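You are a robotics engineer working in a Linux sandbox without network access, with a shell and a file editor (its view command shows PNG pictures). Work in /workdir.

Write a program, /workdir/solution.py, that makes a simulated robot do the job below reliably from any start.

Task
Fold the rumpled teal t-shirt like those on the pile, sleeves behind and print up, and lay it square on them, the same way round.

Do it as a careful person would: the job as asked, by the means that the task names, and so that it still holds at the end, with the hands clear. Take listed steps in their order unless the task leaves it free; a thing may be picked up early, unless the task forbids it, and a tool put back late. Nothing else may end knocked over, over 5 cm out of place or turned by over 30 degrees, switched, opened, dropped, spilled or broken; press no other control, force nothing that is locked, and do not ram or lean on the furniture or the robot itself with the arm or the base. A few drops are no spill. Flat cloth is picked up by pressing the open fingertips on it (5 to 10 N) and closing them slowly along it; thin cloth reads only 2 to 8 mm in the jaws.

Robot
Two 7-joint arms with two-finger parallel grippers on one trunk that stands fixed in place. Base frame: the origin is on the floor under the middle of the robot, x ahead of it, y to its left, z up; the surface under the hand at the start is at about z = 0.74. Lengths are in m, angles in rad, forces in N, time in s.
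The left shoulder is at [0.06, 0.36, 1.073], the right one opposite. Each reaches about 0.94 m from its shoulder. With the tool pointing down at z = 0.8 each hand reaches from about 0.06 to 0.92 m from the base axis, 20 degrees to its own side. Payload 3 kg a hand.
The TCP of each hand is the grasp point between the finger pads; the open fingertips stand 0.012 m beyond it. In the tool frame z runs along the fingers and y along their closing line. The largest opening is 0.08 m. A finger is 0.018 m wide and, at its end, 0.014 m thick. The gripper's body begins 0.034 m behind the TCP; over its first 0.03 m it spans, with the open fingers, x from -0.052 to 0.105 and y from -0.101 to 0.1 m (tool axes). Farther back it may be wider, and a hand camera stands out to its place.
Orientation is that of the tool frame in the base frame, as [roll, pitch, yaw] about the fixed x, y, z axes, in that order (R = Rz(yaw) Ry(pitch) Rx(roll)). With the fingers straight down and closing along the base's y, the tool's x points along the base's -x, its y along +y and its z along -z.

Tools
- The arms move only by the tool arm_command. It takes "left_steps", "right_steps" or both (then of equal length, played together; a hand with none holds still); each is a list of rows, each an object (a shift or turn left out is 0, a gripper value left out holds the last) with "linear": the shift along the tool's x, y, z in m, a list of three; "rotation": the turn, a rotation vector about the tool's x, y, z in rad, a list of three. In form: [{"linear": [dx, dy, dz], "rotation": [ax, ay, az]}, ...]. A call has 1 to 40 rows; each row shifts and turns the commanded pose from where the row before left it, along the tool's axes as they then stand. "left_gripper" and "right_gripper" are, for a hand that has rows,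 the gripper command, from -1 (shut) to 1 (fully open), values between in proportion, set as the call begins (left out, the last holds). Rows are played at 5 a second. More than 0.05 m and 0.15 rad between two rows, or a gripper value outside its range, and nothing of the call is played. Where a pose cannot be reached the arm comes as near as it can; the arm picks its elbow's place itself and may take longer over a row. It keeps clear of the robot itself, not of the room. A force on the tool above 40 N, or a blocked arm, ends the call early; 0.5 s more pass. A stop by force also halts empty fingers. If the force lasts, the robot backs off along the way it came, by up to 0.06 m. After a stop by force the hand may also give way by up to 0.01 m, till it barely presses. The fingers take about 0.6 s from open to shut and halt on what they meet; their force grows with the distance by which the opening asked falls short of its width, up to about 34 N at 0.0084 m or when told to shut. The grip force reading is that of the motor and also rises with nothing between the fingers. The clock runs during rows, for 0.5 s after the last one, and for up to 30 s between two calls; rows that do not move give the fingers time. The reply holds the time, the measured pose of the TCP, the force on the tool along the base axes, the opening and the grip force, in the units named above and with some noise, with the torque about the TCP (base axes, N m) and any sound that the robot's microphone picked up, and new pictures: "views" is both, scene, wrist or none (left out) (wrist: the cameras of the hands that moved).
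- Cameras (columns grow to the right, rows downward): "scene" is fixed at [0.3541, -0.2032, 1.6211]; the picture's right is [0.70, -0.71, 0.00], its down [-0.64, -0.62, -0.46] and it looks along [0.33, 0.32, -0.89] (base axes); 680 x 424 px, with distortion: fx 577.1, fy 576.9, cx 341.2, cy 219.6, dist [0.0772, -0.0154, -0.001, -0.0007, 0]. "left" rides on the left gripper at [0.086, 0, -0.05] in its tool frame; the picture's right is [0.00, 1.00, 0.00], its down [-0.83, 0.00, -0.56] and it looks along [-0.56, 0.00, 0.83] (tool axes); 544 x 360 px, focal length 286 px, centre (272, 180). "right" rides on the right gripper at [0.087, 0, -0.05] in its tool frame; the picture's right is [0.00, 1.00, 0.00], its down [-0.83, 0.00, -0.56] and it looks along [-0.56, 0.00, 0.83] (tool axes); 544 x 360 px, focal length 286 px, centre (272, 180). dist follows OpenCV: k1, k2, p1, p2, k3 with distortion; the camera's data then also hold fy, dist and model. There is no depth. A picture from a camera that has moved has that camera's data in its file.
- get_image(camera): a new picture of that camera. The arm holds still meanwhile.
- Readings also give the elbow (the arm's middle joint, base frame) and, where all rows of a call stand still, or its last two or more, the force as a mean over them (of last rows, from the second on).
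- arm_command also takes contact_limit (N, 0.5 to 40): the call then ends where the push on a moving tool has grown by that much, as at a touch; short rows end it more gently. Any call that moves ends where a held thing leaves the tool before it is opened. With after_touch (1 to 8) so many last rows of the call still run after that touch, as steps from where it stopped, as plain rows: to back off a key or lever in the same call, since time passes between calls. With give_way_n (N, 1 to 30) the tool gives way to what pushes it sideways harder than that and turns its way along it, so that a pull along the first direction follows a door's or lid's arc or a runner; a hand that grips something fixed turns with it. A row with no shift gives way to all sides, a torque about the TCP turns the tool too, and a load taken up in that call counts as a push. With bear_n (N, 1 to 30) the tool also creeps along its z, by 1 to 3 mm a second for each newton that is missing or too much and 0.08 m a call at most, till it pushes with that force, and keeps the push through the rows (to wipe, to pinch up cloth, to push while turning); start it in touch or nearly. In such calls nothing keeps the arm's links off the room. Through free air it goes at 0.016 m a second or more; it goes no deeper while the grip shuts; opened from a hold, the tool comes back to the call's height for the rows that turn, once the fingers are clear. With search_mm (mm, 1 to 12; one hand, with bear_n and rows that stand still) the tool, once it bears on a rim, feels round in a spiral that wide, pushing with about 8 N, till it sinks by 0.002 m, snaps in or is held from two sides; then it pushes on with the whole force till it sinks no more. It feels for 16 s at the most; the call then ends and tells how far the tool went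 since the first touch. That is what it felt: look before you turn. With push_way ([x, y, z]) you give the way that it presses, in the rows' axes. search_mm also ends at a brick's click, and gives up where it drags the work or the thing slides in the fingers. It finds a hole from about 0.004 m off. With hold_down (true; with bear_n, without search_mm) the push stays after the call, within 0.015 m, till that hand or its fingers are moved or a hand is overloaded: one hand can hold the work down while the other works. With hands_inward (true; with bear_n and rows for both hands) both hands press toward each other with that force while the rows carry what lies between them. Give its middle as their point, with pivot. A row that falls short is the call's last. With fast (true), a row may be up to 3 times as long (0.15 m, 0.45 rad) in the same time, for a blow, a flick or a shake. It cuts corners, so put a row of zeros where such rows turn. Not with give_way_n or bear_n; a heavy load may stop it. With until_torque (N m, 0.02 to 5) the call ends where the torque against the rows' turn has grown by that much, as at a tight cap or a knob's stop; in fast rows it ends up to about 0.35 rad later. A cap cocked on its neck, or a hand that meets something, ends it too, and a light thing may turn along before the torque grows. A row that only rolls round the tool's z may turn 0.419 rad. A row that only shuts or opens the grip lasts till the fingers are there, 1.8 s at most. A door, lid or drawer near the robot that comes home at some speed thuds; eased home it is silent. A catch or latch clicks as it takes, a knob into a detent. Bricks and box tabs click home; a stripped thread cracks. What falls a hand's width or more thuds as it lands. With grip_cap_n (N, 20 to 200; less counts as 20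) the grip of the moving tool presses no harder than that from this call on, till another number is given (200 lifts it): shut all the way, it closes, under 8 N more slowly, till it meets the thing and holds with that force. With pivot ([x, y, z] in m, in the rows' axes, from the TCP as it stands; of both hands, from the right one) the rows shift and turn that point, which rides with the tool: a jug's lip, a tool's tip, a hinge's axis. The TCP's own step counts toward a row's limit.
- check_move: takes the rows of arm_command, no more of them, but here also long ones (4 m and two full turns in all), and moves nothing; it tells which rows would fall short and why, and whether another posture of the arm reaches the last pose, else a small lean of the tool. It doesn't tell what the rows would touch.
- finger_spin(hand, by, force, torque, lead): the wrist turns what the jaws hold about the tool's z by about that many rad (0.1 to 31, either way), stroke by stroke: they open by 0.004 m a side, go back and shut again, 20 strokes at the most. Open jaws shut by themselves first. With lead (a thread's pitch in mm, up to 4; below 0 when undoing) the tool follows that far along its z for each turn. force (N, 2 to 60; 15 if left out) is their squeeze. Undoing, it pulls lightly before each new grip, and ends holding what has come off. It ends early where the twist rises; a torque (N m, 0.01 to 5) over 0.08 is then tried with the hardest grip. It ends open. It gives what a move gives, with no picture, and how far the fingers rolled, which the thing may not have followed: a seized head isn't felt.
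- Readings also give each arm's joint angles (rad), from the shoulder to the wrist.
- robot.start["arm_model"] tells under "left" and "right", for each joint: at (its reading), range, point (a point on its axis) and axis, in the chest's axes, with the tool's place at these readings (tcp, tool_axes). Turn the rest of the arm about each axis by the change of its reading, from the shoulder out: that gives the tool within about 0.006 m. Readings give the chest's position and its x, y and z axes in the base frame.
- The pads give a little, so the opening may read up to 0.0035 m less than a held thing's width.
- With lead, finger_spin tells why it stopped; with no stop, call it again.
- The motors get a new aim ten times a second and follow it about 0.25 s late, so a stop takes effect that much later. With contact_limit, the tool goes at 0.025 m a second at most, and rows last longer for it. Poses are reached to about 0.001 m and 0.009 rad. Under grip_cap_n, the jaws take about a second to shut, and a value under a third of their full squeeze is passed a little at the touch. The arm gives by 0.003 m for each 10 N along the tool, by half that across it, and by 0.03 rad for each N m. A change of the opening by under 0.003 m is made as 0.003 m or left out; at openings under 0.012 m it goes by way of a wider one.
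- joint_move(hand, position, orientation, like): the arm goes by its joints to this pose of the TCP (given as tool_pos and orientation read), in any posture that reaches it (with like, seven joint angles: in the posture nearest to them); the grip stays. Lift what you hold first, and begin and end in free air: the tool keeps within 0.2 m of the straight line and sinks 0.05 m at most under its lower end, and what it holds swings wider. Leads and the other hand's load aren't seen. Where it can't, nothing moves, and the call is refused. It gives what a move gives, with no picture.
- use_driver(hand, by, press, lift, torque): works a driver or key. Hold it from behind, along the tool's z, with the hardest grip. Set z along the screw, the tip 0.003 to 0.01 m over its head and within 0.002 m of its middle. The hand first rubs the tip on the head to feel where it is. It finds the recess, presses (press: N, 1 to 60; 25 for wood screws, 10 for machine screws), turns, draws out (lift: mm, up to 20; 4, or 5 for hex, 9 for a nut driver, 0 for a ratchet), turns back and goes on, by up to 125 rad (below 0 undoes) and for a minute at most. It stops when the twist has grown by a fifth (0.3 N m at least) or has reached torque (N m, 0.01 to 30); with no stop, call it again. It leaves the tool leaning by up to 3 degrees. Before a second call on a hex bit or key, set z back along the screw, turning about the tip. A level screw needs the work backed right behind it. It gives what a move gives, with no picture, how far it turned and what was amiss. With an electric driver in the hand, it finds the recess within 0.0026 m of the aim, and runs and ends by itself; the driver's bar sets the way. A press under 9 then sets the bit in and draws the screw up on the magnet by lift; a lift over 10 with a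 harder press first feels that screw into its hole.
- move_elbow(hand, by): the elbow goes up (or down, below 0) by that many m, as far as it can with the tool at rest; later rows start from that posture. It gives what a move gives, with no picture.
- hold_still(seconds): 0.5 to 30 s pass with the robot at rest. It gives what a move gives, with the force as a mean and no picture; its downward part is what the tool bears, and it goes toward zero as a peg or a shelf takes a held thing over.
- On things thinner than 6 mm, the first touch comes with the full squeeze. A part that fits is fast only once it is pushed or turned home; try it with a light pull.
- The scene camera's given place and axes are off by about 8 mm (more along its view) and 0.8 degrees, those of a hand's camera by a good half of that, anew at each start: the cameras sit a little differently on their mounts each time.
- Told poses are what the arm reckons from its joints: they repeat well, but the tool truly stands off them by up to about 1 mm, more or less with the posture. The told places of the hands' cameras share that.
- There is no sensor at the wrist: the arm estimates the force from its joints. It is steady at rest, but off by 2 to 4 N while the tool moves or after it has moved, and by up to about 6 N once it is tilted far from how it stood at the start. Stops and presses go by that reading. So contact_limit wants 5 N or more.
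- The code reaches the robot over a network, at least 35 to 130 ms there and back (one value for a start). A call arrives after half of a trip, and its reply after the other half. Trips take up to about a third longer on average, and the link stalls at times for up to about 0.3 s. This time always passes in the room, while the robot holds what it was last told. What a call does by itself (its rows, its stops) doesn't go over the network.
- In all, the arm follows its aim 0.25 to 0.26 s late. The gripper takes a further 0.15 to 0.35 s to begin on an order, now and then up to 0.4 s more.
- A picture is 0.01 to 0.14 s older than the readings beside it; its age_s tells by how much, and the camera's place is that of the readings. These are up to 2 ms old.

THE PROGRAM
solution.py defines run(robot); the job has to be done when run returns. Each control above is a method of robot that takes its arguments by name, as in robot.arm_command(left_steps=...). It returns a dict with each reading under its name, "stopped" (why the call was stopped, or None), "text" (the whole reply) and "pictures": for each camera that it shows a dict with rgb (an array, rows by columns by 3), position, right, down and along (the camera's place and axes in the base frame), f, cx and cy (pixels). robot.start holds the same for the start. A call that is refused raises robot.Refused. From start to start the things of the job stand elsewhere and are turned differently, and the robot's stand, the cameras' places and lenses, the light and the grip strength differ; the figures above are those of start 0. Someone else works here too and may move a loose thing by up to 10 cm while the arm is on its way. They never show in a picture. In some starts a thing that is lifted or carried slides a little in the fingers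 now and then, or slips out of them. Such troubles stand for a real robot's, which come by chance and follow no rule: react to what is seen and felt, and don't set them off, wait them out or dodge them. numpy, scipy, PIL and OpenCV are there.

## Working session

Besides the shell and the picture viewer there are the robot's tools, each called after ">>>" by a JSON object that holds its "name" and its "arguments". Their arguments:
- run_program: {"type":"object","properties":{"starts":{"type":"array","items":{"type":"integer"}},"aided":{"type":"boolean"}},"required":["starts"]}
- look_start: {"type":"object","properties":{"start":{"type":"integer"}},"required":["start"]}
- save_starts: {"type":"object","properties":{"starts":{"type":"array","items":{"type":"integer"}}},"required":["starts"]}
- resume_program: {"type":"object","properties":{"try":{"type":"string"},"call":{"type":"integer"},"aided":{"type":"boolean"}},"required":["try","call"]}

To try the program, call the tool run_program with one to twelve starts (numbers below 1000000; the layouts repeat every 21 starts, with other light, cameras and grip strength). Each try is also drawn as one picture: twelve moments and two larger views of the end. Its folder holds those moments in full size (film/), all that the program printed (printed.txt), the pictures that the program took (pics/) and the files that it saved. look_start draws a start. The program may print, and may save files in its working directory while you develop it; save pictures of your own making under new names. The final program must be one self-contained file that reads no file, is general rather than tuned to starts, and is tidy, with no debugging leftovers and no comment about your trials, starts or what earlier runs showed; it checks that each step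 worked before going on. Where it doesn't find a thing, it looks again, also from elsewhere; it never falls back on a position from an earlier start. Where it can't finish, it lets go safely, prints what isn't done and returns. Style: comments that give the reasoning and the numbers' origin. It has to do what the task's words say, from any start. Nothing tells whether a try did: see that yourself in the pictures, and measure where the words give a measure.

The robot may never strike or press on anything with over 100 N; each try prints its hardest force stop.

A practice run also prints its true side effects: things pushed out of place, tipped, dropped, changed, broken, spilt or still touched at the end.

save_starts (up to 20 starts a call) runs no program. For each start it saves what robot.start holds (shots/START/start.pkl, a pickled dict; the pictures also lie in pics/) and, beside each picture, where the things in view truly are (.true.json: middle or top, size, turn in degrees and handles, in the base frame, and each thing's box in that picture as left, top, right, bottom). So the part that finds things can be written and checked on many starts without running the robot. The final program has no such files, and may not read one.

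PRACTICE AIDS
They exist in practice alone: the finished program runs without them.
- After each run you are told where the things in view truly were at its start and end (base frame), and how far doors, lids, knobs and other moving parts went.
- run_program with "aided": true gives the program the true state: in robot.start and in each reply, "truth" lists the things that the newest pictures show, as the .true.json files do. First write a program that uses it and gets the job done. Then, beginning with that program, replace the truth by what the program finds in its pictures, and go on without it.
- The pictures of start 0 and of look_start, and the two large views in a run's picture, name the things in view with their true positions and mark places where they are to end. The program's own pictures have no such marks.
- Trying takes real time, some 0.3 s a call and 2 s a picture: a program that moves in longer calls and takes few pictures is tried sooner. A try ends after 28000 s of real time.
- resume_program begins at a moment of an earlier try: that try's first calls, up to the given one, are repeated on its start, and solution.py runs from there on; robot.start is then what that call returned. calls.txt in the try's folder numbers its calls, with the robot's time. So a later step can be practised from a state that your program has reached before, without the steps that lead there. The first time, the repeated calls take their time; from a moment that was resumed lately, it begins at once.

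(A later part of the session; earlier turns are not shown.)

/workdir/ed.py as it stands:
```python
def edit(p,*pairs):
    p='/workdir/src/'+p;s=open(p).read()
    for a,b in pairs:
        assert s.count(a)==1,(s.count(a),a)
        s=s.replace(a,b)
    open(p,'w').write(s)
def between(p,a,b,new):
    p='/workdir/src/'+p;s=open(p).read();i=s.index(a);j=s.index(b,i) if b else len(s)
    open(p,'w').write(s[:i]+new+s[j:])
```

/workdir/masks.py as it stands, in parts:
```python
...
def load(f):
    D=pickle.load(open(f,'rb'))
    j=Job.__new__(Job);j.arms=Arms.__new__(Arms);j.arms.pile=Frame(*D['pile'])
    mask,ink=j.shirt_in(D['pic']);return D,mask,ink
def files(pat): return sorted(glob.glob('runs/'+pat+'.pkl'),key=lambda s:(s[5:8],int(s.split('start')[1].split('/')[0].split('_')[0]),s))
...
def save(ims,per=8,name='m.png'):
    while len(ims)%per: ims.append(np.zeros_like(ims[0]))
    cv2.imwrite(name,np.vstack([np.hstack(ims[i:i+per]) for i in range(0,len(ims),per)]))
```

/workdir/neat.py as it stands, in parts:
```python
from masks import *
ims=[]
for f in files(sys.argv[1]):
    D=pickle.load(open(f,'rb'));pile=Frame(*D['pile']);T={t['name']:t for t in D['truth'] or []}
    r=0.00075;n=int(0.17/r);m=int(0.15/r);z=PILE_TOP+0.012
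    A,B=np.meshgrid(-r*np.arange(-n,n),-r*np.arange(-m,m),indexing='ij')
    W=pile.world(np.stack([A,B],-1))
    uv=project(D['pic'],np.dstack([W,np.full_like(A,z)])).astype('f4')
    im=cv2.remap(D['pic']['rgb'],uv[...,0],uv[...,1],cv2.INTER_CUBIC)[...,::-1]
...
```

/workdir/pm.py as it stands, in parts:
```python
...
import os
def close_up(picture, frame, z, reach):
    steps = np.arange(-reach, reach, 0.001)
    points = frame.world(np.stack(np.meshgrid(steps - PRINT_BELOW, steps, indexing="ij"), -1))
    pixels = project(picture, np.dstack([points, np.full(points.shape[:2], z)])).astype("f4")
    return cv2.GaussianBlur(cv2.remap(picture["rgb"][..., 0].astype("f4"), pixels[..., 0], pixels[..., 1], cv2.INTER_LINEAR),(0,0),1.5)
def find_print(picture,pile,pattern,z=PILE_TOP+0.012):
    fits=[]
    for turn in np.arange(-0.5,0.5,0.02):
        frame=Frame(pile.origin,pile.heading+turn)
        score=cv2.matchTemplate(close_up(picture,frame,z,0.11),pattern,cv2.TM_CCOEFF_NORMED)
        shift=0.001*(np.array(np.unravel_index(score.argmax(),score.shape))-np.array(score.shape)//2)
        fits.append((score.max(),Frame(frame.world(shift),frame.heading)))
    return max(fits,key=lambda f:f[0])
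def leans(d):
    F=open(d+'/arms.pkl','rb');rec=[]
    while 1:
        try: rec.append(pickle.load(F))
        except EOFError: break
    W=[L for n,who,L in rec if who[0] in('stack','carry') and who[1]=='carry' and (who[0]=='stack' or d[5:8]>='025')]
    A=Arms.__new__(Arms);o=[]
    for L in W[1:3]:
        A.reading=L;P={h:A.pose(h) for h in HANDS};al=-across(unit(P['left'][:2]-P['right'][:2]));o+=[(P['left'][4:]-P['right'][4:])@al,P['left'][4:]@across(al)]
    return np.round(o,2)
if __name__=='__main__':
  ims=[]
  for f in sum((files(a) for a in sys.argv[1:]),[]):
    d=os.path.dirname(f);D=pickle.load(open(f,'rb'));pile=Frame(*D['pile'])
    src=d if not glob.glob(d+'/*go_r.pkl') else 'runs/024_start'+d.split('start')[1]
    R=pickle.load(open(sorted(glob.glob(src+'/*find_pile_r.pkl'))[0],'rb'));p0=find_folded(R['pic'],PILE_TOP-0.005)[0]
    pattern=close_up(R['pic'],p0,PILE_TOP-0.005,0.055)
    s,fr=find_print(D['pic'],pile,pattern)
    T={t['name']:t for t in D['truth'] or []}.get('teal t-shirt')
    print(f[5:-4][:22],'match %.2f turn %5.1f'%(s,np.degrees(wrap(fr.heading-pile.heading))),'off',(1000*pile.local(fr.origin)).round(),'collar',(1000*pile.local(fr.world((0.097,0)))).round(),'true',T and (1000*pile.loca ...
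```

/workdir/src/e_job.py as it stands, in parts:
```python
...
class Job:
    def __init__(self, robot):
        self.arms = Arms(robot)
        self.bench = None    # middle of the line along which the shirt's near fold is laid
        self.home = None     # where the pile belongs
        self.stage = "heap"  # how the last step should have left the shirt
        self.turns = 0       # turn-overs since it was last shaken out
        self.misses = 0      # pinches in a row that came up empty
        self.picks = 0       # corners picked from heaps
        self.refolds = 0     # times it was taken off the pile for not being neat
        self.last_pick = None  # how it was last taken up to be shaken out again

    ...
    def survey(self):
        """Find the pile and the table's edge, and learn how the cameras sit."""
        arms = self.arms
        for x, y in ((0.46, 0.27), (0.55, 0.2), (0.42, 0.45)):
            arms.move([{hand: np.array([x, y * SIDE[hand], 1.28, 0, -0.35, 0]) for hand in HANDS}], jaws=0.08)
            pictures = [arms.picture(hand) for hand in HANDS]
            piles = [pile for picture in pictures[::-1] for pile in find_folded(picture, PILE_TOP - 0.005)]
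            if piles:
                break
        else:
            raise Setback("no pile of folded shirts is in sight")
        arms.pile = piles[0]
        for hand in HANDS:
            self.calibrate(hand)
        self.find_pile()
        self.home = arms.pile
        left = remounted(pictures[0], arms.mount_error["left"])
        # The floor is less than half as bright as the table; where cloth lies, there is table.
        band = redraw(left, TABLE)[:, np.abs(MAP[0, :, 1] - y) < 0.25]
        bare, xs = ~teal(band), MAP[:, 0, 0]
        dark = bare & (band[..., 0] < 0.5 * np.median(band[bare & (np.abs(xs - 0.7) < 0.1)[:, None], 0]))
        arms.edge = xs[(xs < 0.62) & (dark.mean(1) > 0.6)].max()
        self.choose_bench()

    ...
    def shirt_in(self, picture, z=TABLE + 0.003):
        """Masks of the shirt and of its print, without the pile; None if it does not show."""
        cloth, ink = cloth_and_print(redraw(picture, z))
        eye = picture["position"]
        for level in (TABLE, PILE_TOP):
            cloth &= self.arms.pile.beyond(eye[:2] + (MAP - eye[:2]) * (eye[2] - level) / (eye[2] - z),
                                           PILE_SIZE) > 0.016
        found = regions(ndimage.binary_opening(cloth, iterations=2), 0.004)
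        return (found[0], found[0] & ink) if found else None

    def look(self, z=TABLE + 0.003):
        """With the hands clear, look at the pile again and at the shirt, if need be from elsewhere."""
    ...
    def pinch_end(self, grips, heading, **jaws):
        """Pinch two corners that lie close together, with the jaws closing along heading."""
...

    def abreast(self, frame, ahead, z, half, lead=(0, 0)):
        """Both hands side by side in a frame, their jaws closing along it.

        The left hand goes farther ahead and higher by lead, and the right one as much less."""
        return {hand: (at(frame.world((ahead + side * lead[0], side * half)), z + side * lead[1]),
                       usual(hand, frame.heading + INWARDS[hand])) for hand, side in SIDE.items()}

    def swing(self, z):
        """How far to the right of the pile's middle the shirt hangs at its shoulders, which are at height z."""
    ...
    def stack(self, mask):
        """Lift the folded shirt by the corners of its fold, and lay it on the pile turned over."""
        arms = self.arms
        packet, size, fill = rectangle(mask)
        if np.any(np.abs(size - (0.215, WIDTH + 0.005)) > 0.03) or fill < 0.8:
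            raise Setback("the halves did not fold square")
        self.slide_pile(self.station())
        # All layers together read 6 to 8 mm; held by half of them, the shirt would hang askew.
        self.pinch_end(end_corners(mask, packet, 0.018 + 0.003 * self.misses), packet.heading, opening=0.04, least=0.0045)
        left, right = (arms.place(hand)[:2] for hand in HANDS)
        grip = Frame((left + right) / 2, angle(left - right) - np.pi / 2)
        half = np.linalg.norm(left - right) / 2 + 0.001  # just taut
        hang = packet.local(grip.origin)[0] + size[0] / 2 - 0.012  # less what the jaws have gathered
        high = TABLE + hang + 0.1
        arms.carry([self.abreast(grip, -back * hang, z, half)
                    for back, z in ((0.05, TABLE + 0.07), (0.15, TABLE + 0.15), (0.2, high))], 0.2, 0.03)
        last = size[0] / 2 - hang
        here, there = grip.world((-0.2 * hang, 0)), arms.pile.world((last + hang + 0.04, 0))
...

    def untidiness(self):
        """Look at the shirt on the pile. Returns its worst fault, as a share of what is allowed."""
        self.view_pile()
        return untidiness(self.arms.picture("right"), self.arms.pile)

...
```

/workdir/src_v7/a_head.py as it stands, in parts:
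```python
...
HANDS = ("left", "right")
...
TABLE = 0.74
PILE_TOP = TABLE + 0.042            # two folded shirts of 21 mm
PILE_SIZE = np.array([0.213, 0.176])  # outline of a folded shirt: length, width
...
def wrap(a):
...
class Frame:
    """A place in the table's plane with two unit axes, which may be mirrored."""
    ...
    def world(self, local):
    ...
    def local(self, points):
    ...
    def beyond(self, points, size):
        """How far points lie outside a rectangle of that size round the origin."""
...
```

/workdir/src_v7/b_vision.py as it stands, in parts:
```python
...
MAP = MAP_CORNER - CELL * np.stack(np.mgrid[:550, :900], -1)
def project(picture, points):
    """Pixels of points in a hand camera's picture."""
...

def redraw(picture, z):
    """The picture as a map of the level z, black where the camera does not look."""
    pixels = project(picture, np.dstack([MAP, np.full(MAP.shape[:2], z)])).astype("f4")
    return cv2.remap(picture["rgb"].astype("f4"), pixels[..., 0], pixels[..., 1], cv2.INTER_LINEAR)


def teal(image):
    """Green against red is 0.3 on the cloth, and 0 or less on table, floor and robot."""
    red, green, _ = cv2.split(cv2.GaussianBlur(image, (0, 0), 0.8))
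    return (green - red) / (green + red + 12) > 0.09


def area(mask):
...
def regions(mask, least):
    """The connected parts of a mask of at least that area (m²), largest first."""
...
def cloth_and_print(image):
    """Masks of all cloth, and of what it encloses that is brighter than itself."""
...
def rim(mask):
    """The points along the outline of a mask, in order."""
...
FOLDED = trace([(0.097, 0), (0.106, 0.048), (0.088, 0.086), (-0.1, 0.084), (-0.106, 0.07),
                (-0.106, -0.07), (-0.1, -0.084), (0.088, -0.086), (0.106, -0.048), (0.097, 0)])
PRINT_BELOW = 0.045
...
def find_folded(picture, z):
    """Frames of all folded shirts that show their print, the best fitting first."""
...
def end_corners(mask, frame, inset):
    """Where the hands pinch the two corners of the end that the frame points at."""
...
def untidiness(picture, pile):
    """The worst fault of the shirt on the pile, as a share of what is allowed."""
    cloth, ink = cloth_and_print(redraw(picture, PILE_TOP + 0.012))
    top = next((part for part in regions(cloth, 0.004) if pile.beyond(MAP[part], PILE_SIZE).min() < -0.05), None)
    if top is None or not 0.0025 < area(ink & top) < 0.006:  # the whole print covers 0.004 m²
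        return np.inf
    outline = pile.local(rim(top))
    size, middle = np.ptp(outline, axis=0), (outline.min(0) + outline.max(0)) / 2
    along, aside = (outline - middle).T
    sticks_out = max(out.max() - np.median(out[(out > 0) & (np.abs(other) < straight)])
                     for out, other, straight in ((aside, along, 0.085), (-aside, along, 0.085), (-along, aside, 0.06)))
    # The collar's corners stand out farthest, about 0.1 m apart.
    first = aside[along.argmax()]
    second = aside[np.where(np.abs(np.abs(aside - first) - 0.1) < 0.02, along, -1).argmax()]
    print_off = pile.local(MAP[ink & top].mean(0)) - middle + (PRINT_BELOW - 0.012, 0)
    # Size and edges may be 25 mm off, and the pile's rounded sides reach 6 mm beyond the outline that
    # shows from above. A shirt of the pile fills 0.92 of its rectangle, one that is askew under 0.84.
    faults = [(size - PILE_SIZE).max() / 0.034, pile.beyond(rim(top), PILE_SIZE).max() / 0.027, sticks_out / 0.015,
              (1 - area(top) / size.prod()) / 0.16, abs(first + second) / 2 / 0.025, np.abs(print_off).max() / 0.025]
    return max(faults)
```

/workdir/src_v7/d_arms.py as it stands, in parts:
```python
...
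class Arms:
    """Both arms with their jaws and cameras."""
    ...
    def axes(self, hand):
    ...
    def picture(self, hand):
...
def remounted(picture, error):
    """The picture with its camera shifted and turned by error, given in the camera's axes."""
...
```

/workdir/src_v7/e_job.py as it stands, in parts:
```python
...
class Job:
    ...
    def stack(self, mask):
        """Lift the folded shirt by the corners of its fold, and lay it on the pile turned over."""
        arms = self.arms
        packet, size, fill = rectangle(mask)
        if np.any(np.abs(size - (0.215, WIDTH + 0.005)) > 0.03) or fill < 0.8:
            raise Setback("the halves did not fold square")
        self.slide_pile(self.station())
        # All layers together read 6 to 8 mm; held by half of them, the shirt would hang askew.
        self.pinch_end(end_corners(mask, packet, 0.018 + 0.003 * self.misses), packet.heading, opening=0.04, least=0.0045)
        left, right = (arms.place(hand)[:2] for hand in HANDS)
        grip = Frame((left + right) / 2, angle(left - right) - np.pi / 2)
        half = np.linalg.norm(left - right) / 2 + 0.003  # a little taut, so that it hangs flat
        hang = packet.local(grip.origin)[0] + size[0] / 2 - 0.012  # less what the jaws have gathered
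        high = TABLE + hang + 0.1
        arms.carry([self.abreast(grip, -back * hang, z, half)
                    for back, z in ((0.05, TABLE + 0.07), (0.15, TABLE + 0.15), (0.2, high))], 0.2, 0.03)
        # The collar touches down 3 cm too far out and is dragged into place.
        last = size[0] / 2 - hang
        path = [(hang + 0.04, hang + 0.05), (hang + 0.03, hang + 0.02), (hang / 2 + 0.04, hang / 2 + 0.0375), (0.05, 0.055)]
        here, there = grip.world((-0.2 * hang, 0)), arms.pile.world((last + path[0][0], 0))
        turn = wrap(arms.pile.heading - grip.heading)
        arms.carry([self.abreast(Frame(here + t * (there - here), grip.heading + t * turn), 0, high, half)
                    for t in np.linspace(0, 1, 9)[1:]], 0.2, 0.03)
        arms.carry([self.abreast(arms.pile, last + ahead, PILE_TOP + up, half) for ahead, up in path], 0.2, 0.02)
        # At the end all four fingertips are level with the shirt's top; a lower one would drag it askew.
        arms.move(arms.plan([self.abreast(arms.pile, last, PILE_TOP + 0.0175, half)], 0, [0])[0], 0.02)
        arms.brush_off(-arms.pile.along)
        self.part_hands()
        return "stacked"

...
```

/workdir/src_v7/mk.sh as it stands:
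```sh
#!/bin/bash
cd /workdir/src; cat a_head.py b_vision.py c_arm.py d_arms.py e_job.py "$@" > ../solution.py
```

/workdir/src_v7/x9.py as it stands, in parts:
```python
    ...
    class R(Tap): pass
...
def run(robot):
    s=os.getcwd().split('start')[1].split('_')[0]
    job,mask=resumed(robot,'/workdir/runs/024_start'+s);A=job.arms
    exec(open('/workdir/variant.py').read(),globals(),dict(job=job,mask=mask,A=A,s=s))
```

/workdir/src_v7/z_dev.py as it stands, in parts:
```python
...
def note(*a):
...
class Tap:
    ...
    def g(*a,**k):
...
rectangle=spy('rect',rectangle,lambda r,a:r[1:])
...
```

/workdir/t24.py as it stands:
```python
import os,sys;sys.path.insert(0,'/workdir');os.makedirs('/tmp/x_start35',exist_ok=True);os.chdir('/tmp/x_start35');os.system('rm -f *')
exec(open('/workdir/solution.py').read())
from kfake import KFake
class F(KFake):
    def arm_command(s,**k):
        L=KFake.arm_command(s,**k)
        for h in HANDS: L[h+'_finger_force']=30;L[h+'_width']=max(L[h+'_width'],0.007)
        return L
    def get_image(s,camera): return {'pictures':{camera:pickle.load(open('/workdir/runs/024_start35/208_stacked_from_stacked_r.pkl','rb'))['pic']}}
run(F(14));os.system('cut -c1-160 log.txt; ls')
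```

View /workdir/m1.png

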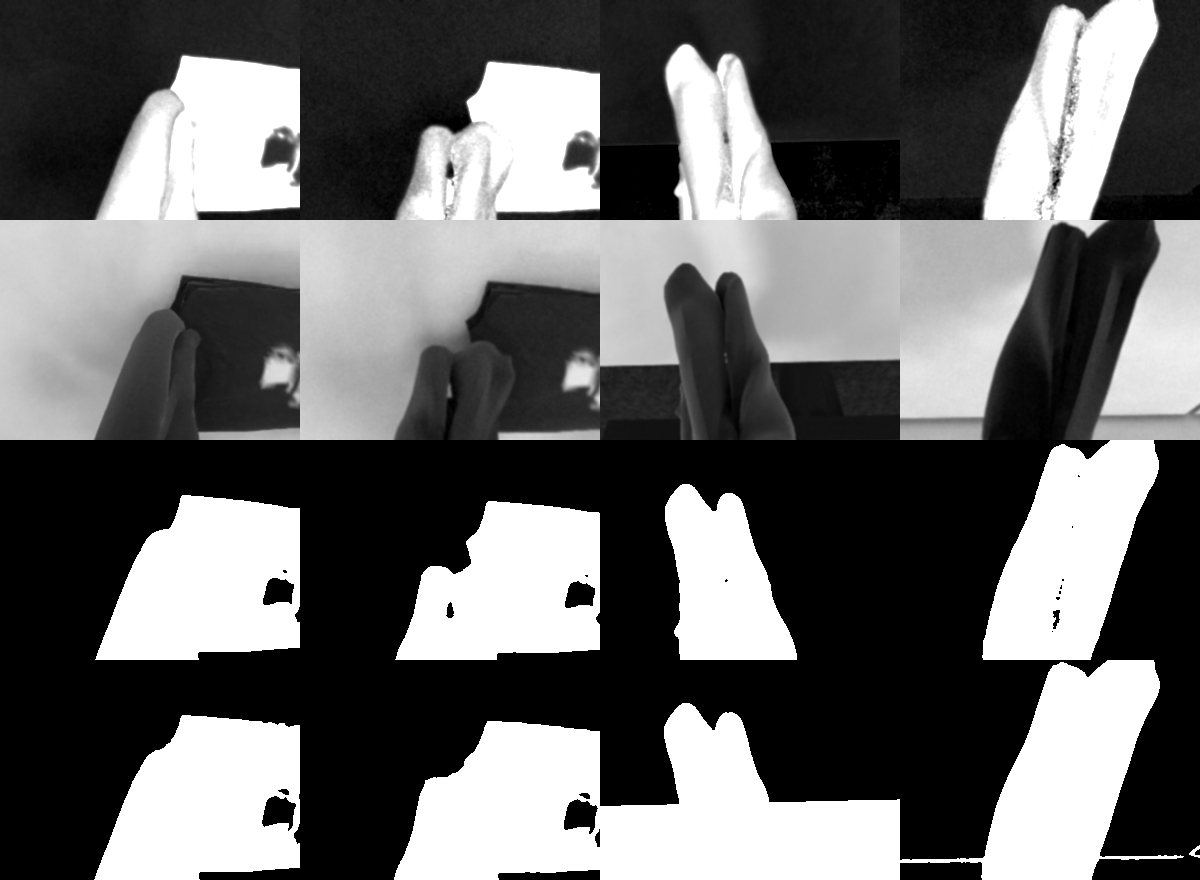

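```bash
cd /workdir; cat > /tmp/e.py <<'E'
import sys;sys.path.insert(0,'/workdir')
from ed import *
edit('b_vision.py',
('''def teal(image):
    """Green against red is 0.3 on the cloth, and 0 or less on table, floor and robot."""
    red, green, _ = cv2.split(cv2.GaussianBlur(image, (0, 0), 0.8))
    return (green - red) / (green + red + 12) > 0.09
''','''def greenness(image):
    """Green against red: 0.3 on the cloth, and 0 or less on table, floor and robot."""
    red, green, _ = cv2.split(cv2.GaussianBlur(image, (0, 0), 0.8))
    return (green - red) / (green + red + 12)


def teal(image):
    return greenness(image) > 0.09


def clear_of(pile, picture, z, margin):
    """The cells of a map of the level z through which the camera looks past the pile."""
    eye = picture["position"]
    return np.all([pile.beyond(eye[:2] + (MAP - eye[:2]) * (eye[2] - level) / (eye[2] - z), PILE_SIZE) > margin
                   for level in (TABLE, PILE_TOP)], axis=0)
'''),
('''def untidiness(''','''def overhang(picture, pile, z):
    """How far the right shoulder of the shirt that hangs beyond the pile, at height z, stands out past its side."""
    image = redraw(picture, z)
    along, aside = np.moveaxis(pile.local(MAP), -1, 0)
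    out = -aside - PILE_SIZE[1] / 2
    window = (np.abs(along - 0.17) < 0.08) & (np.abs(out) < 0.05) & (image[..., 1] > 0) & clear_of(pile, picture, z, 0.002)
    # Seen edge-on the cloth looks grey, but it is still 0.1 greener than the table.
    green = greenness(image)
    found = regions(window & (green > np.median(green[window]) + 0.05), 0.0001)
    return out[found[0]].max() if found else 0


def untidiness('''))
edit('e_job.py',
('''        eye = picture["position"]
        for level in (TABLE, PILE_TOP):
            cloth &= self.arms.pile.beyond(eye[:2] + (MAP - eye[:2]) * (eye[2] - level) / (eye[2] - z),
                                           PILE_SIZE) > 0.016
        found = regions(ndimage.binary_opening(cloth, iterations=2), 0.004)
''','''        found = regions(ndimage.binary_opening(cloth & clear_of(self.arms.pile, picture, z, 0.016), iterations=2), 0.004)
'''))
E
python /tmp/e.py; python - <<'E'
from masks import *
import json
ims=[]
P=[pickle.load(open(f,'rb')) for f in files('029_*/*swing_r')];L=[(D['pic'],Frame(*D['pile'])) for D in P]
for d in('025_start35','026_start39'):
    im=cv2.imread('runs/%s/pk_c2_right.png'%d);j=[j for j in glob.glob('runs/%s/pics/*right.json'%d) if np.array_equal(cv2.imread(j[:-4]+'png'),im)][0]
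    raw={k:np.array(v) for k,v in json.load(open(j)).items()};raw['rgb']=im[...,::-1]
    D=pickle.load(open(files(d+'/*go_r')[0],'rb'));p=D['pic'];r2=[json.load(open(j)) for j in glob.glob('runs/%s/pics/*right.json'%d) if np.array_equal(cv2.imread(j[:-4]+'png')[...,::-1],p['rgb'])][0]
    a=np.transpose([r2['right'],r2['down'],r2['along']]);b=np.transpose([p['right'],p['down'],p['along']])
    L.append((remounted(raw,np.r_[a.T@(p['position']-r2['position']),Rotation.from_matrix(a.T@b).as_rotvec()]),Frame(*D['pile'])))
for p,pile in L:
    z=0.86;o=overhang(p,pile,z);print(o,pile.local(p['position']))
    im=np.ascontiguousarray((255*(p['rgb'][...,::-1]/255.)**0.6).astype('u1'))
    def dots(W,z,c):
        for q in project(p,np.c_[W,np.full(len(W),z)]): cv2.circle(im,(int(q[0]),int(q[1])),1,c,-1)
    dots(pile.world(FOLDED),PILE_TOP-0.005,(0,255,255));dots(pile.world([(a,-0.088-o) for a in np.arange(0.1,0.2,0.004)]),z,(0,0,255))
    dots(pile.world([(0.1085,a) for a in np.arange(-0.1,0.1,0.004)]),TABLE,(255,0,0))
    ims.append(im[:240,130:500])
save(ims,4,'m1.png')
E
```

```text
0.0031202786823707057 [ 0.13897704 -0.15351024]
0.01321331853049397 [ 0.13809017 -0.15394688]
0.02020559360318927 [ 0.13608553 -0.15683302]
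0.00661955521839272 [ 0.14155159 -0.16304433]
```

View /workdir/m1.png

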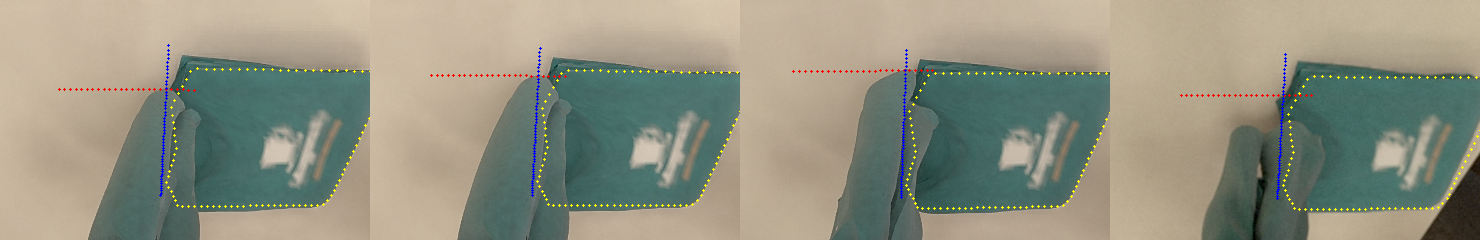

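```bash
cd /workdir; cat > t26.py <<'E'
from pm import *
np.set_printoptions(precision=1,suppress=True,linewidth=200)
for d in sorted(glob.glob('runs/02[1-4]_start*')):
    fin=sorted(glob.glob(d+'/*lies_neatly_r.pkl')+glob.glob(d+'/*from_stacked_r.pkl'))
    if not fin: continue
    F=open(d+'/arms.pkl','rb');rec=[]
    while 1:
        try: rec.append(pickle.load(F))
        except EOFError: break
    i=[i for i,(n,w,L) in enumerate(rec) if w==['stack','carry']][0];k=max(k for k in range(i) if rec[k][1]==['pinch_end','pinch'])
    f=[g for g in sorted(glob.glob(d+'/*packet_l.pkl')) if int(os.path.basename(g)[:3])<rec[k][0]][-1];D=pickle.load(open(f,'rb'))
    j=Job.__new__(Job);j.arms=Arms.__new__(Arms);j.arms.pile=Frame(*D['pile']);m=j.shirt_in(D['pic'],0.75)[0];fr,size,_=rectangle(m);al,asd=fr.local(MAP[m]).T
    L=rec[k][2];g=[fr.local(np.array(L[h+'_tool_pos'])) for h in HANDS];ins=[al[np.abs(asd-q[1])<0.008].max()-q[0] for q in g]
    E=pickle.load(open(fin[0],'rb'));pile=Frame(*E['pile']);R=pickle.load(open(sorted(glob.glob(d+'/*find_pile_r.pkl'))[0],'rb'));p0=find_folded(R['pic'],PILE_TOP-0.005)[0]
    s,pf=find_print(E['pic'],pile,close_up(R['pic'],p0,PILE_TOP-0.005,0.055))
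    print(d[5:],'turn %5.1f'%np.degrees(wrap(pf.heading-pile.heading)),'fz',np.array([L[h+'_wrist_force'][2] for h in HANDS]),'z',1000*np.array([L[h+'_tool_pos'][2]-TABLE for h in HANDS]),'inset',1000*np.array(ins),'diff %.0f'%(1000*(g[0][0]-g[1][0])),'w',1000*np.array([rec[i-1][2][h+'_width'] for h in HANDS]),'eye',(100*fr.local(D['pic']['position'])).round())
E
OMP_NUM_THREADS=1 python t26.py; cat > subs.txt <<'E'
[("0.018 + 0.003 * self.misses","0.014"),("opening=0.04,","opening=0.048,"),("lead = self.swing(high - hang + 0.02) *","note('over',overhang(arms.picture('right'),arms.pile,high - hang + 0.02));lead = 0 *")]
E
cd src; ./mk.sh z_dev.py x9.py; cd ..;  OMP_NUM_THREADS=1 python t24.py 2>&1 | tail -3
```

```text
021_start22 turn  -3.4 fz [15.4  3.5] z [21.1 18.7] inset [17.1 18.4] diff 1 w [8.5 7. ] eye [8. 2.]
021_start23 turn  -1.1 fz [13.9  5.8] z [21.4 18. ] inset [17.8 18.6] diff -2 w [8.4 7. ] eye [8. 2.]
021_start25 turn   6.9 fz [9.9 8.3] z [20.5 19.4] inset [17.8 19.2] diff 5 w [7.  7.8] eye [9. 1.]
021_start27 turn   3.4 fz [14.8  5. ] z [20.3 18.7] inset [17.1 18.4] diff -5 w [8.3 5.8] eye [9. 1.]
021_start28 turn  -5.7 fz [6.  8.8] z [19.3 20.7] inset [16.9 17.9] diff 0 w [7.5 6.8] eye [14.  2.]
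021_start29 turn  -2.3 fz [11.3  4.4] z [20.6 18.3] inset [17.5 19.3] diff 2 w [7.5 8.4] eye [11.  2.]
021_start37 turn   6.9 fz [10.9  6.9] z [19.7 20.4] inset [17.3 19.2] diff 3 w [8.1 6.9] eye [11. -4.]
022_start21 turn   1.1 fz [15.9  9.1] z [20.8 20.2] inset [17.2 18.7] diff -4 w [7.8 7.5] eye [5. 4.]
022_start24 turn   2.3 fz [11.4 10. ] z [19.8 19.1] inset [17.  18.4] diff 1 w [8.  8.3] eye [12.  3.]
022_start26 turn -16.0 fz [13.6  4.3] z [20.9 19.3] inset [17.4 18.2] diff 1 w [3.2 7. ] eye [11. -6.]
022_start30 turn   1.1 fz [13.2 11.5] z [20.3 20.9] inset [16.3 19.2] diff 0 w [8.1 8.4] eye [10.  1.]
022_start32 turn  -1.1 fz [13.9 10.8] z [20.6 20.7] inset [17.1 18.7] diff 2 w [7.4 6.8] eye [8. 1.]
022_start33 turn   3.4 fz [11.4 11.3] z [20.  19.9] inset [17.2 18.1] diff -2 w [9.  7.3] eye [11.  1.]
022_start37 turn   8.0 fz [10.1  5.9] z [20.3 19.6] inset [16.7 18.4] diff -4 w [8.1 6.6] eye [ 8. -5.]
024_start31 turn  -3.4 fz [16.2  4.2] z [19.9 18.3] inset [17.3 17.9] diff -7 w [8.6 7.2] eye [9. 4.]
024_start35 turn -18.3 fz [14.5  8.8] z [20.7 18.8] inset [17.3 18.3] diff 5 w [7.2 8.4] eye [10.  2.]
024_start38 turn   0.0 fz [13.   5.2] z [18.8 16.8] inset [17.6 18.5] diff 6 w [8.2 6.2] eye [11.  3.]
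024_start39 turn  -6.9 fz [12.6  4.8] z [20.2 17.5] inset [17.3 18.6] diff 5 w [8.8 5.7] eye [12.  3.]
024_start40 turn   3.4 fz [13.8  7.3] z [21.  20.3] inset [17.3 18.7] diff 3 w [7.  7.8] eye [10.  1.]
024_start50 turn   0.0 fz [11.1  6.4] z [20.3 18.8] inset [17.3 18.1] diff 2 w [7.3 6.9] eye [7. 4.]
024_start55 turn  10.3 fz [11.9  8.6] z [20.1 19.5] inset [17.  18.5] diff -4 w [7.7 8.1] eye [10.  2.]
024_start57 turn -12.6 fz [15.2  9.4] z [20.2 18.2] inset [17.4 18.4] diff -4 w [8.7 7.1] eye [8. 5.]
013_go_r.pkl
arms.pkl
log.txt
```

>>> {"name": "resume_program", "arguments": {"try": "024_start35", "call": 195, "aided": true}}

```text
start 35: the program ran to its end; ended at 498 s after 14 calls; force stops 0; side effects: none; picture: runs/030_start35/film.png
truly, at the start (base frame, m): teal t-shirt middle [0.64, 0.071, 0.768], its own corners (two of the hem, then the upper outer ends) [[0.575, 0.062, 0.742], [0.636, -0.006, 0.742], [0.676, -0.019, 0.741], [0.567, 0.129, 0.741]], the middle of its top edge [0.74, 0.092, 0.742], 21% lying open; folded teal t-shirt middle [0.618, -0.218, 0.771], turned -112.0 degrees; folded teal t-shirt middle [0.627, -0.213, 0.75], turned -115.0 degrees
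truly, at the end (base frame, m): teal t-shirt middle [0.6, -0.215, 0.796], its own corners (two of the hem, then the upper outer ends) [[0.713, -0.216, 0.79], [0.674, -0.278, 0.786], [0.649, -0.204, 0.802], [0.624, -0.252, 0.794]], the middle of its top edge [0.71, -0.251, 0.783], 27% lying open; folded teal t-shirt middle [0.615, -0.217, 0.771], turned -110.0 degrees; folded teal t-shirt middle [0.624, -0.22, 0.75], turned -112.0 degrees
```

```bash
cd /workdir; cut -c1-150 runs/030_start35/log.txt | head -14; OMP_NUM_THREADS=1 python pm.py '03*/*go_r'; python neat.py '03*/*go_r'
```

```text
rect [0.208 0.172] 0.9173
1 t=468.7 pinch_end/pinch L [0.563 0.149 0.76 ] w48.0 g1 fz15 R [0.423 0.154 0.758] w47.7 g0 fz6  r13
2 t=470.5 pinch/set_jaws L [0.565 0.15  0.76 ] w14.7 g7 fz14 R [0.423 0.155 0.758] w14.1 g3 fz7  r21
3 t=472.1 pinch/set_jaws L [0.564 0.149 0.761] w8.1 g23 fz13 R [0.423 0.155 0.759] w7.8 g27 fz7  r20
   pose [-3.138 -0.29   0.005] [0.002 0.309 0.004]
4 t=475.1 stack/carry L [0.568 0.186 1.018] w7.5 g21 fz-1 R [0.425 0.192 1.018] w7.8 g26 fz-1  r29
5 t=481.9 stack/carry L [ 0.774 -0.199  1.02 ] w6.6 g19 fz1 R [ 0.725 -0.333  1.02 ] w7.5 g25 fz1  r59
over 0.0021
7 t=486.1 stack/carry L [ 0.613 -0.143  0.838] w6.6 g19 fz1 R [ 0.566 -0.278  0.836] w7.2 g25 fz1  r43
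8 t=488.2 go/stack L [ 0.568 -0.122  0.814] w6.3 g19 fz2 R [ 0.519 -0.262  0.814] w7.5 g25 fz2  r28
9 t=490.0 brush_off/set_jaws L [ 0.568 -0.123  0.814] w54.6 g0 fz0 R [ 0.518 -0.262  0.813] w55.2 g0 fz1  r22
10 t=492.1 stack/brush_off L [ 0.52  -0.106  0.883] w54.6 g0 fz-0 R [ 0.472 -0.245  0.883] w55.2 g0 fz1  r19
11 t=493.3 stack/part_hands L [0.52  0.013 0.933] w54.6 g0 fz-1 R [ 0.471 -0.365  0.934] w55.2 g0 fz0  r2
12 t=497.2 untidiness/view_pile L [0.423 0.56  1.06 ] w79.5 g0 fz0 R [ 0.61  -0.219  1.072] w80.1 g0 fz1  r4
030_start35/013_go_r match 0.96 turn  -3.4 off [ 4. -1.] collar [101.  -7.] true [102.   1.] u 0.73 [ 0.69 -0.58  0.47 -0.39]
```

View /workdir/m.png

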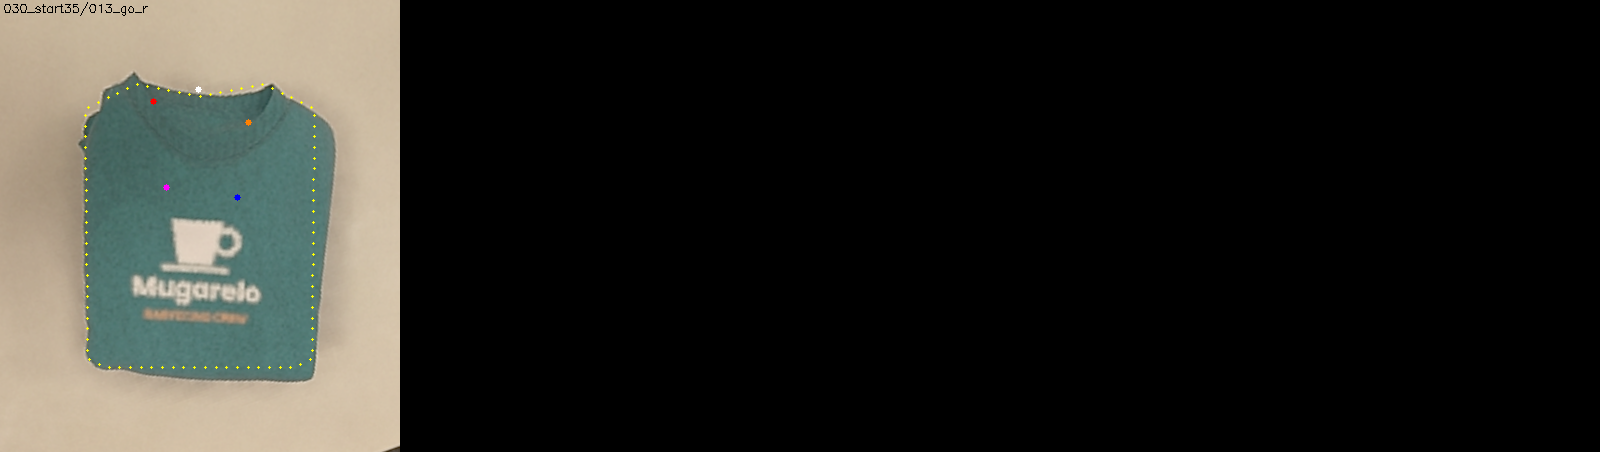

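```bash
cd /workdir; cat > /tmp/e.py <<'E'
import sys;sys.path.insert(0,'/workdir')
from ed import *
old=open('/workdir/src_v7/e_job.py').read()
def part(a,b): i=old.index(a);return old[i:old.index(b,i)]
between('e_job.py','    def abreast(','    def untidiness(',part('    def abreast(','    def untidiness('))
edit('e_job.py',
('''        # All layers together read 6 to 8 mm; held by half of them, the shirt would hang askew.
        self.pinch_end(end_corners(mask, packet, 0.018 + 0.003 * self.misses), packet.heading, opening=0.04, least=0.0045)
''','''        # The outer finger lands 10 mm clear of the fold and scoops up all layers, which read 6 to 8 mm.
        # On the fold it would take only the upper ones, and the shirt would hang askew.
        self.pinch_end(end_corners(mask, packet, 0.014), packet.heading, opening=0.048 + 0.006 * self.misses, least=0.0045)
'''),
('/ 2 + 0.003  # a little taut, so that it hangs flat','/ 2 + 0.001  # just taut, so that it hangs flat'),
('''        self.home = arms.pile
''','''        self.home = arms.pile
        self.pattern = close_up(arms.picture("right"), arms.pile, PILE_TOP - 0.005, 0.055)
'''),
('''        self.stage = "heap"  # how''','''        self.pattern = None  # the print, as it shows on the pile
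        self.stage = "heap"  # how'''),
('untidiness(self.arms.picture("right"), self.arms.pile)','untidiness(self.arms.picture("right"), self.arms.pile, self.pattern)'))
between('b_vision.py','def overhang(',None,'''def close_up(picture, frame, z, reach):
    """The brightness round a folded shirt's print, in steps of 1 mm along its frame's axes."""
    steps = np.arange(-reach, reach, 0.001)
    points = frame.world(np.stack(np.meshgrid(steps - PRINT_BELOW, steps, indexing="ij"), -1))
    return cv2.GaussianBlur(redraw(picture, z, points)[..., 0], (0, 0), 1.5)


def find_print(picture, pile, z, pattern):
    """The frame of the shirt on the pile as told by its print, and how well that matches the pattern (1 at best)."""
    fits = []
    for turn in np.arange(-0.5, 0.5, 0.02):
        frame = Frame(pile.origin, pile.heading + turn)
        match = cv2.matchTemplate(close_up(picture, frame, z, 0.11), pattern, cv2.TM_CCOEFF_NORMED)
        shift = np.unravel_index(match.argmax(), match.shape) - np.array(match.shape) // 2
        fits.append((Frame(frame.world(0.001 * shift), frame.heading), match.max()))
    return max(fits, key=lambda fit: fit[1])


def pleats(image, cloth):
    """The area of thin dark lines in the cloth, away from its edge and its print."""
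    red, green = image[..., 0], np.log(image[..., 1] + 10)
    plain = ndimage.binary_erosion(cloth & (red < 1.25 * np.median(red[cloth])), iterations=4)
    return area(plain & (cv2.GaussianBlur(green, (0, 0), 2.5) - cv2.GaussianBlur(green, (0, 0), 0.8) > 0.05))


def untidiness(picture, pile, pattern):
    """The worst fault of the shirt on the pile, as a share of what is allowed."""
    z = PILE_TOP + 0.012
    image = redraw(picture, z)
    top = next((part for part in regions(cloth_and_print(image)[0], 0.004)
                if pile.beyond(MAP[part], PILE_SIZE).min() < -0.05), None)
    shirt, match = find_print(picture, pile, z, pattern)
    if top is None or match < 0.85:  # the whole print matches with 0.95
        return np.inf
    edge = rim(top)
    outline = pile.local(edge)
    size, middle = np.ptp(outline, axis=0), (outline.min(0) + outline.max(0)) / 2
    along, aside = (outline - middle).T
    sticks_out = max(out.max() - np.median(out[(out > 0) & (np.abs(other) < straight)])
                     for out, other, straight in ((aside, along, 0.085), (-aside, along, 0.085), (-along, aside, 0.06)))
    # Above the print, the collar's corners stand out farthest, about 0.1 m apart.
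    above, beside = shirt.local(edge).T
    above[np.abs(beside) > 0.075] = -1
    first = aside[above.argmax()]
    second = aside[np.where(np.abs(np.abs(aside - first) - 0.1) < 0.02, above, -1).argmax()]
    faults = [
        # Size and edges may be 25 mm off, and the pile's rounded sides reach 6 mm beyond its outline from above.
        (size - PILE_SIZE).max() / 0.034, pile.beyond(edge, PILE_SIZE).max() / 0.027, sticks_out / 0.015,
        # Square: a shirt of the pile fills 0.92 of its rectangle, one with a slanting side under 0.84.
        (1 - area(top) / size.prod()) / 0.16, abs(wrap(shirt.heading - pile.heading)) / np.radians(10),
        # Collar and print in the middle, and no pleat 3 cm long across the print's half.
        abs(first + second) / 2 / 0.025, np.abs(pile.local(shirt.origin) - middle).max() / 0.025,
        pleats(image, top & (shirt.local(MAP)[..., 0] < 0)) / 0.00006]
    return max(faults)
''')
edit('b_vision.py',('''def redraw(picture, z):
    """The picture as a map of the level z, black where the camera does not look."""
    pixels = project(picture, np.dstack([MAP, np.full(MAP.shape[:2], z)])).astype("f4")''','''def redraw(picture, z, grid=MAP):
    """The picture as a map of the level z, black where the camera does not look."""
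    pixels = project(picture, np.dstack([grid, np.full(grid.shape[:2], z)])).astype("f4")'''),
('''def greenness(image):
    """Green against red: 0.3 on the cloth, and 0 or less on table, floor and robot."""
    red, green, _ = cv2.split(cv2.GaussianBlur(image, (0, 0), 0.8))
    return (green - red) / (green + red + 12)


def teal(image):
    return greenness(image) > 0.09
''','''def teal(image):
    """Green against red is 0.3 on the cloth, and 0 or less on table, floor and robot."""
    red, green, _ = cv2.split(cv2.GaussianBlur(image, (0, 0), 0.8))
    return (green - red) / (green + red + 12) > 0.09
'''))
E
python /tmp/e.py; cat > un.py <<'E'
from masks import *
import inspect,time
src=open('src/b_vision.py').read();exec(src[src.index('def untidiness('):].replace('return max(faults)','return np.array(faults),1000*(size),1000*(first+second)/2,1000*middle'))
np.set_printoptions(precision=2,suppress=True,linewidth=200)
print(' '*24,'size edge stick fill turn collar print pleat')
for f in sum((files(a) for a in sys.argv[1:]),[]):
    d=os.path.dirname(f);D=pickle.load(open(f,'rb'));pile=Frame(*D['pile'])
    s=d if not f.endswith('go_r.pkl') else 'runs/024_start'+d.split('start')[1]
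    R=pickle.load(open(sorted(glob.glob(s+'/*find_pile_r.pkl'))[0],'rb'));p0=find_folded(R['pic'],PILE_TOP-0.005)[0]
    t=time.time();r=untidiness(D['pic'],pile,close_up(R['pic'],p0,PILE_TOP-0.005,0.055));T={t['name']:t for t in D['truth'] or []}.get('teal t-shirt')
    print(f[5:20],*((r[0],'max %.2f'%r[0].max(),r[1].round(),'collar %.0f'%r[2],T and 'true %.0f'%(1000*pile.local(T['neck'])[1]-r[3][1])) if r is not np.inf else (r,)),'%.1fs'%(time.time()-t))
E
OMP_NUM_THREADS=1 python un.py '02[12]_*/*lies_neatly_r' '024_*/*from_stacked_r' '0*/*go_r'
```

```text
                         size edge stick fill turn collar print pleat
021_start22/168 [0.8  0.67 0.61 0.74 0.34 0.23 0.73 0.  ] max 0.80 [221. 203.] collar 6 true 12 0.6s
021_start23/216 [0.75 0.61 0.37 0.67 0.11 0.03 0.58 0.07] max 0.75 [219. 201.] collar -1 true 6 0.6s
021_start23/223 [0.78 0.63 0.45 0.73 0.23 0.04 0.57 0.  ] max 0.78 [221. 203.] collar -1 true 4 0.6s
021_start25/332 [0.81 0.83 0.25 0.53 0.69 0.78 0.5  0.33] max 0.83 [214. 204.] collar 20 true 26 0.6s
021_start25/345 [0.82 1.03 0.5  0.62 0.8  0.86 0.35 0.47] max 1.03 [212. 204.] collar 22 true 28 0.5s
021_start27/138 [0.5  0.39 0.67 1.08 0.34 0.02 0.59 1.27] max 1.27 [221. 193.] collar -1 true 5 0.6s
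021_start27/145 [0.48 0.53 1.01 1.08 0.34 0.28 0.39 0.87] max 1.08 [223. 192.] collar -7 true -2 0.6s
021_start28/293 [0.81 0.85 0.67 0.89 0.57 0.15 0.53 0.  ] max 0.89 [216. 204.] collar 4 true 2 0.6s
021_start28/305 [0.73 0.9  0.89 0.87 0.23 0.35 0.44 0.07] max 0.90 [218. 201.] collar 9 true 8 0.7s
021_start29/148 [0.93 0.72 0.84 0.91 0.23 0.31 0.51 0.13] max 0.93 [222. 208.] collar -8 true -7 0.5s
021_start37/308 [1.19 1.01 0.83 1.08 0.69 1.15 0.62 3.33] max 3.33 [238. 216.] collar 29 true 26 0.3s
022_start21/205 [0.86 0.77 1.15 1.2  0.11 1.16 0.98 0.  ] max 1.20 [234. 205.] collar 29 true 29 0.4s
022_start21/222 [0.85 0.76 1.08 1.21 0.11 1.13 0.94 0.27] max 1.21 [238. 205.] collar 28 true 30 0.6s
022_start24/159 [0.33 0.36 0.84 0.75 0.23 0.4  0.29 4.27] max 4.27 [218. 187.] collar 10 true 11 0.3s
022_start24/166 [0.36 0.41 0.81 0.8  0.   0.31 0.24 3.93] max 3.93 [219. 188.] collar 8 true 9 0.3s
022_start26/146 [0.82 1.03 1.11 1.28 1.6  1.33 0.93 3.93] max 3.93 [241. 204.] collar -33 true -28 0.3s
022_start26/153 [0.82 1.19 1.12 1.25 1.49 1.26 0.91 3.87] max 3.87 [240. 204.] collar -31 true -29 0.6s
022_start30/130 [0.56 0.56 0.64 0.86 0.11 0.06 0.53 1.2 ] max 1.20 [222. 195.] collar -2 true -1 0.6s
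022_start30/137 [0.56 0.85 0.52 0.84 0.   0.11 0.5  2.8 ] max 2.80 [223. 195.] collar -3 true -3 0.6s
022_start32/187 [1.51 1.32 1.03 1.18 0.11 0.18 0.44 0.  ] max 1.51 [232. 227.] collar 4 true 5 0.6s
022_start33/158 [0.36 0.53 0.63 0.68 0.34 1.11 0.61 1.73] max 1.73 [218. 188.] collar 28 true 28 0.6s
022_start37/176 [0.71 0.5  0.41 0.78 0.8  1.13 0.54 0.13] max 1.13 [227. 200.] collar 28 true 28 0.6s
022_start37/193 [0.62 0.8  0.57 0.67 0.46 0.99 0.52 0.  ] max 0.99 [224. 197.] collar 25 true 25 0.3s
024_start31/219 [0.69 0.81 1.2  1.16 0.34 0.87 0.92 0.2 ] max 1.20 [227. 200.] collar 22 true 22 0.3s
024_start35/208 [0.52 0.53 0.5  0.88 1.83 1.39 0.77 1.93] max 1.93 [231. 193.] collar -35 true -34 0.3s
024_start38/140 [0.8  0.75 0.46 0.72 0.   0.47 0.27 0.53] max 0.80 [215. 203.] collar 12 true 12 0.3s
024_start38/147 [0.82 0.94 0.6  0.76 0.23 0.52 0.26 0.07] max 0.94 [216. 204.] collar 13 true 14 0.3s
024_start39/213 [0.46 0.45 0.59 0.82 0.69 0.16 0.17 2.07] max 2.07 [212. 192.] collar 4 true 9 0.4s
024_start39/220 [0.35 0.42 0.5  0.71 0.57 0.18 0.21 1.73] max 1.73 [213. 188.] collar 4 true 12 0.3s
024_start40/244 [0.36 0.39 0.4  0.7  0.34 0.55 0.3  0.13] max 0.70 [225. 185.] collar 14 true 16 0.3s
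024_start50/196 [0.23 0.33 0.47 0.64 0.   0.54 0.45 0.07] max 0.64 [221. 177.] collar 14 true 21 0.5s
024_start50/208 [0.34 0.34 0.13 0.59 0.11 0.64 0.5  1.2 ] max 1.20 [224. 183.] collar 16 true 23 0.4s
024_start55/169 [1.04 1.29 0.71 1.24 1.03 1.37 0.48 0.4 ] max 1.37 [232. 211.] collar 34 true 41 0.6s
024_start57/195 [0.76 0.77 0.74 1.23 1.26 0.4  0.21 0.07] max 1.26 [239. 189.] collar -10 true -5 0.4s
025_start35/027 [0.56 0.47 0.47 0.93 1.15 0.85 0.33 0.07] max 1.15 [232. 193.] collar -21 true -22 0.4s
026_start39/027 [0.07 0.31 0.16 0.43 0.11 0.72 0.49 0.  ] max 0.72 [215. 178.] collar 18 true 23 0.6s
027_start35/014 [0.41 0.34 0.4  0.86 1.15 0.71 0.38 0.2 ] max 1.15 [227. 190.] collar -18 true -16 0.7s
028_start35/022 [0.6  0.55 0.6  1.05 1.03 0.56 0.31 0.  ] max 1.05 [233. 192.] collar -14 true -14 0.6s
029_start35/017 [0.68 0.57 0.56 1.17 1.72 1.3  0.43 0.4 ] max 1.72 [236. 198.] collar -32 true -33 0.3s
030_start35/013 [0.33 0.4  0.42 0.73 0.34 0.2  0.24 0.  ] max 0.73 [224. 186.] collar 5 true 7 0.6s
```

```bash
cd /workdir; cat > /tmp/e.py <<'E'
import sys;sys.path.insert(0,'/workdir')
from ed import *
between('b_vision.py','def close_up(','def find_print(','''def close_up(picture, frame, z, reach):
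    """The picture round a folded shirt's print, in steps of 1 mm along its frame's axes."""
    steps = np.arange(-reach, reach, 0.001)
    points = frame.world(np.stack(np.meshgrid(steps - PRINT_BELOW, steps, indexing="ij"), -1))
    return cv2.GaussianBlur(redraw(picture, z, points), (0, 0), 1.5)


''')
edit('b_vision.py',('close_up(picture, frame, z, 0.11), pattern,','close_up(picture, frame, z, 0.11)[..., 0], pattern[..., 0],'),
('''        pleats(image, top & (shirt.local(MAP)[..., 0] < 0)) / 0.00006]''','''        pleat_length(close_up(picture, shirt, z, 0.08)[38:-20]) / 0.025]'''),
('no pleat 3 cm long across the print\'s half','no pleat across the shirt'),
('''    image = redraw(picture, z)
    top = next((part for part in regions(cloth_and_print(image)[0], 0.004)
''','''    top = next((part for part in regions(cloth_and_print(redraw(picture, z))[0], 0.004)
'''))
between('b_vision.py','def pleats(','def untidiness(','''def pleat_length(image):
    """Over what width thin dark lines run across a close-up, away from the cloth's edge and its print."""
    red, green = image[..., 0], np.log(image[..., 1] + 10)
    plain = ndimage.binary_erosion(red < 1.25 * np.median(red), iterations=8)
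    dark = ndimage.gaussian_filter(green, (5, 2)) - ndimage.gaussian_filter(green, (0, 2)) > 0.045
    return 0.001 * (plain & dark).any(0).sum()


''')
E
python /tmp/e.py; OMP_NUM_THREADS=1 python un.py '02[12]_*/*lies_neatly_r' '024_*/*from_stacked_r' '0*/*go_r' | awk '{print $1, $(NF-10),$(NF-9)}' | paste - - - ; python - <<'E'
from masks import *
ims=[]
for f in files('02[12]_*/*lies_neatly_r')+files('024_*/*from_stacked_r'):
    d=os.path.dirname(f);D=pickle.load(open(f,'rb'));pile=Frame(*D['pile'])
    R=pickle.load(open(sorted(glob.glob(d+'/*find_pile_r.pkl'))[0],'rb'));p0=find_folded(R['pic'],PILE_TOP-0.005)[0]
    s,_=find_print(D['pic'],pile,PILE_TOP+0.012,close_up(R['pic'],p0,PILE_TOP-0.005,0.055));image=close_up(D['pic'],s,PILE_TOP+0.012,0.08)[38:-20]
    red, green = image[..., 0], np.log(image[..., 1] + 10)
    plain = ndimage.binary_erosion(red < 1.25 * np.median(red), iterations=8)
    dark = ndimage.gaussian_filter(green, (5, 2)) - ndimage.gaussian_filter(green, (0, 2))
    im=np.hstack([(255*(image[...,::-1]/255)**0.65).astype('u1'),cv2.cvtColor(np.clip(dark*plain*3000,0,255).astype('u1'),cv2.COLOR_GRAY2BGR)])[::-1].copy()
    cv2.putText(im,f[5:8]+'/'+f.split('start')[1][:6]+' %.0f'%(1000*pleat_length(image)),(165,12),0,0.4,(0,255,255),1);ims.append(im)
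save(ims,5)
E
```

```text
awk: cmd. line:1: (FILENAME=- FNR=1) fatal: attempt to access field -2
```

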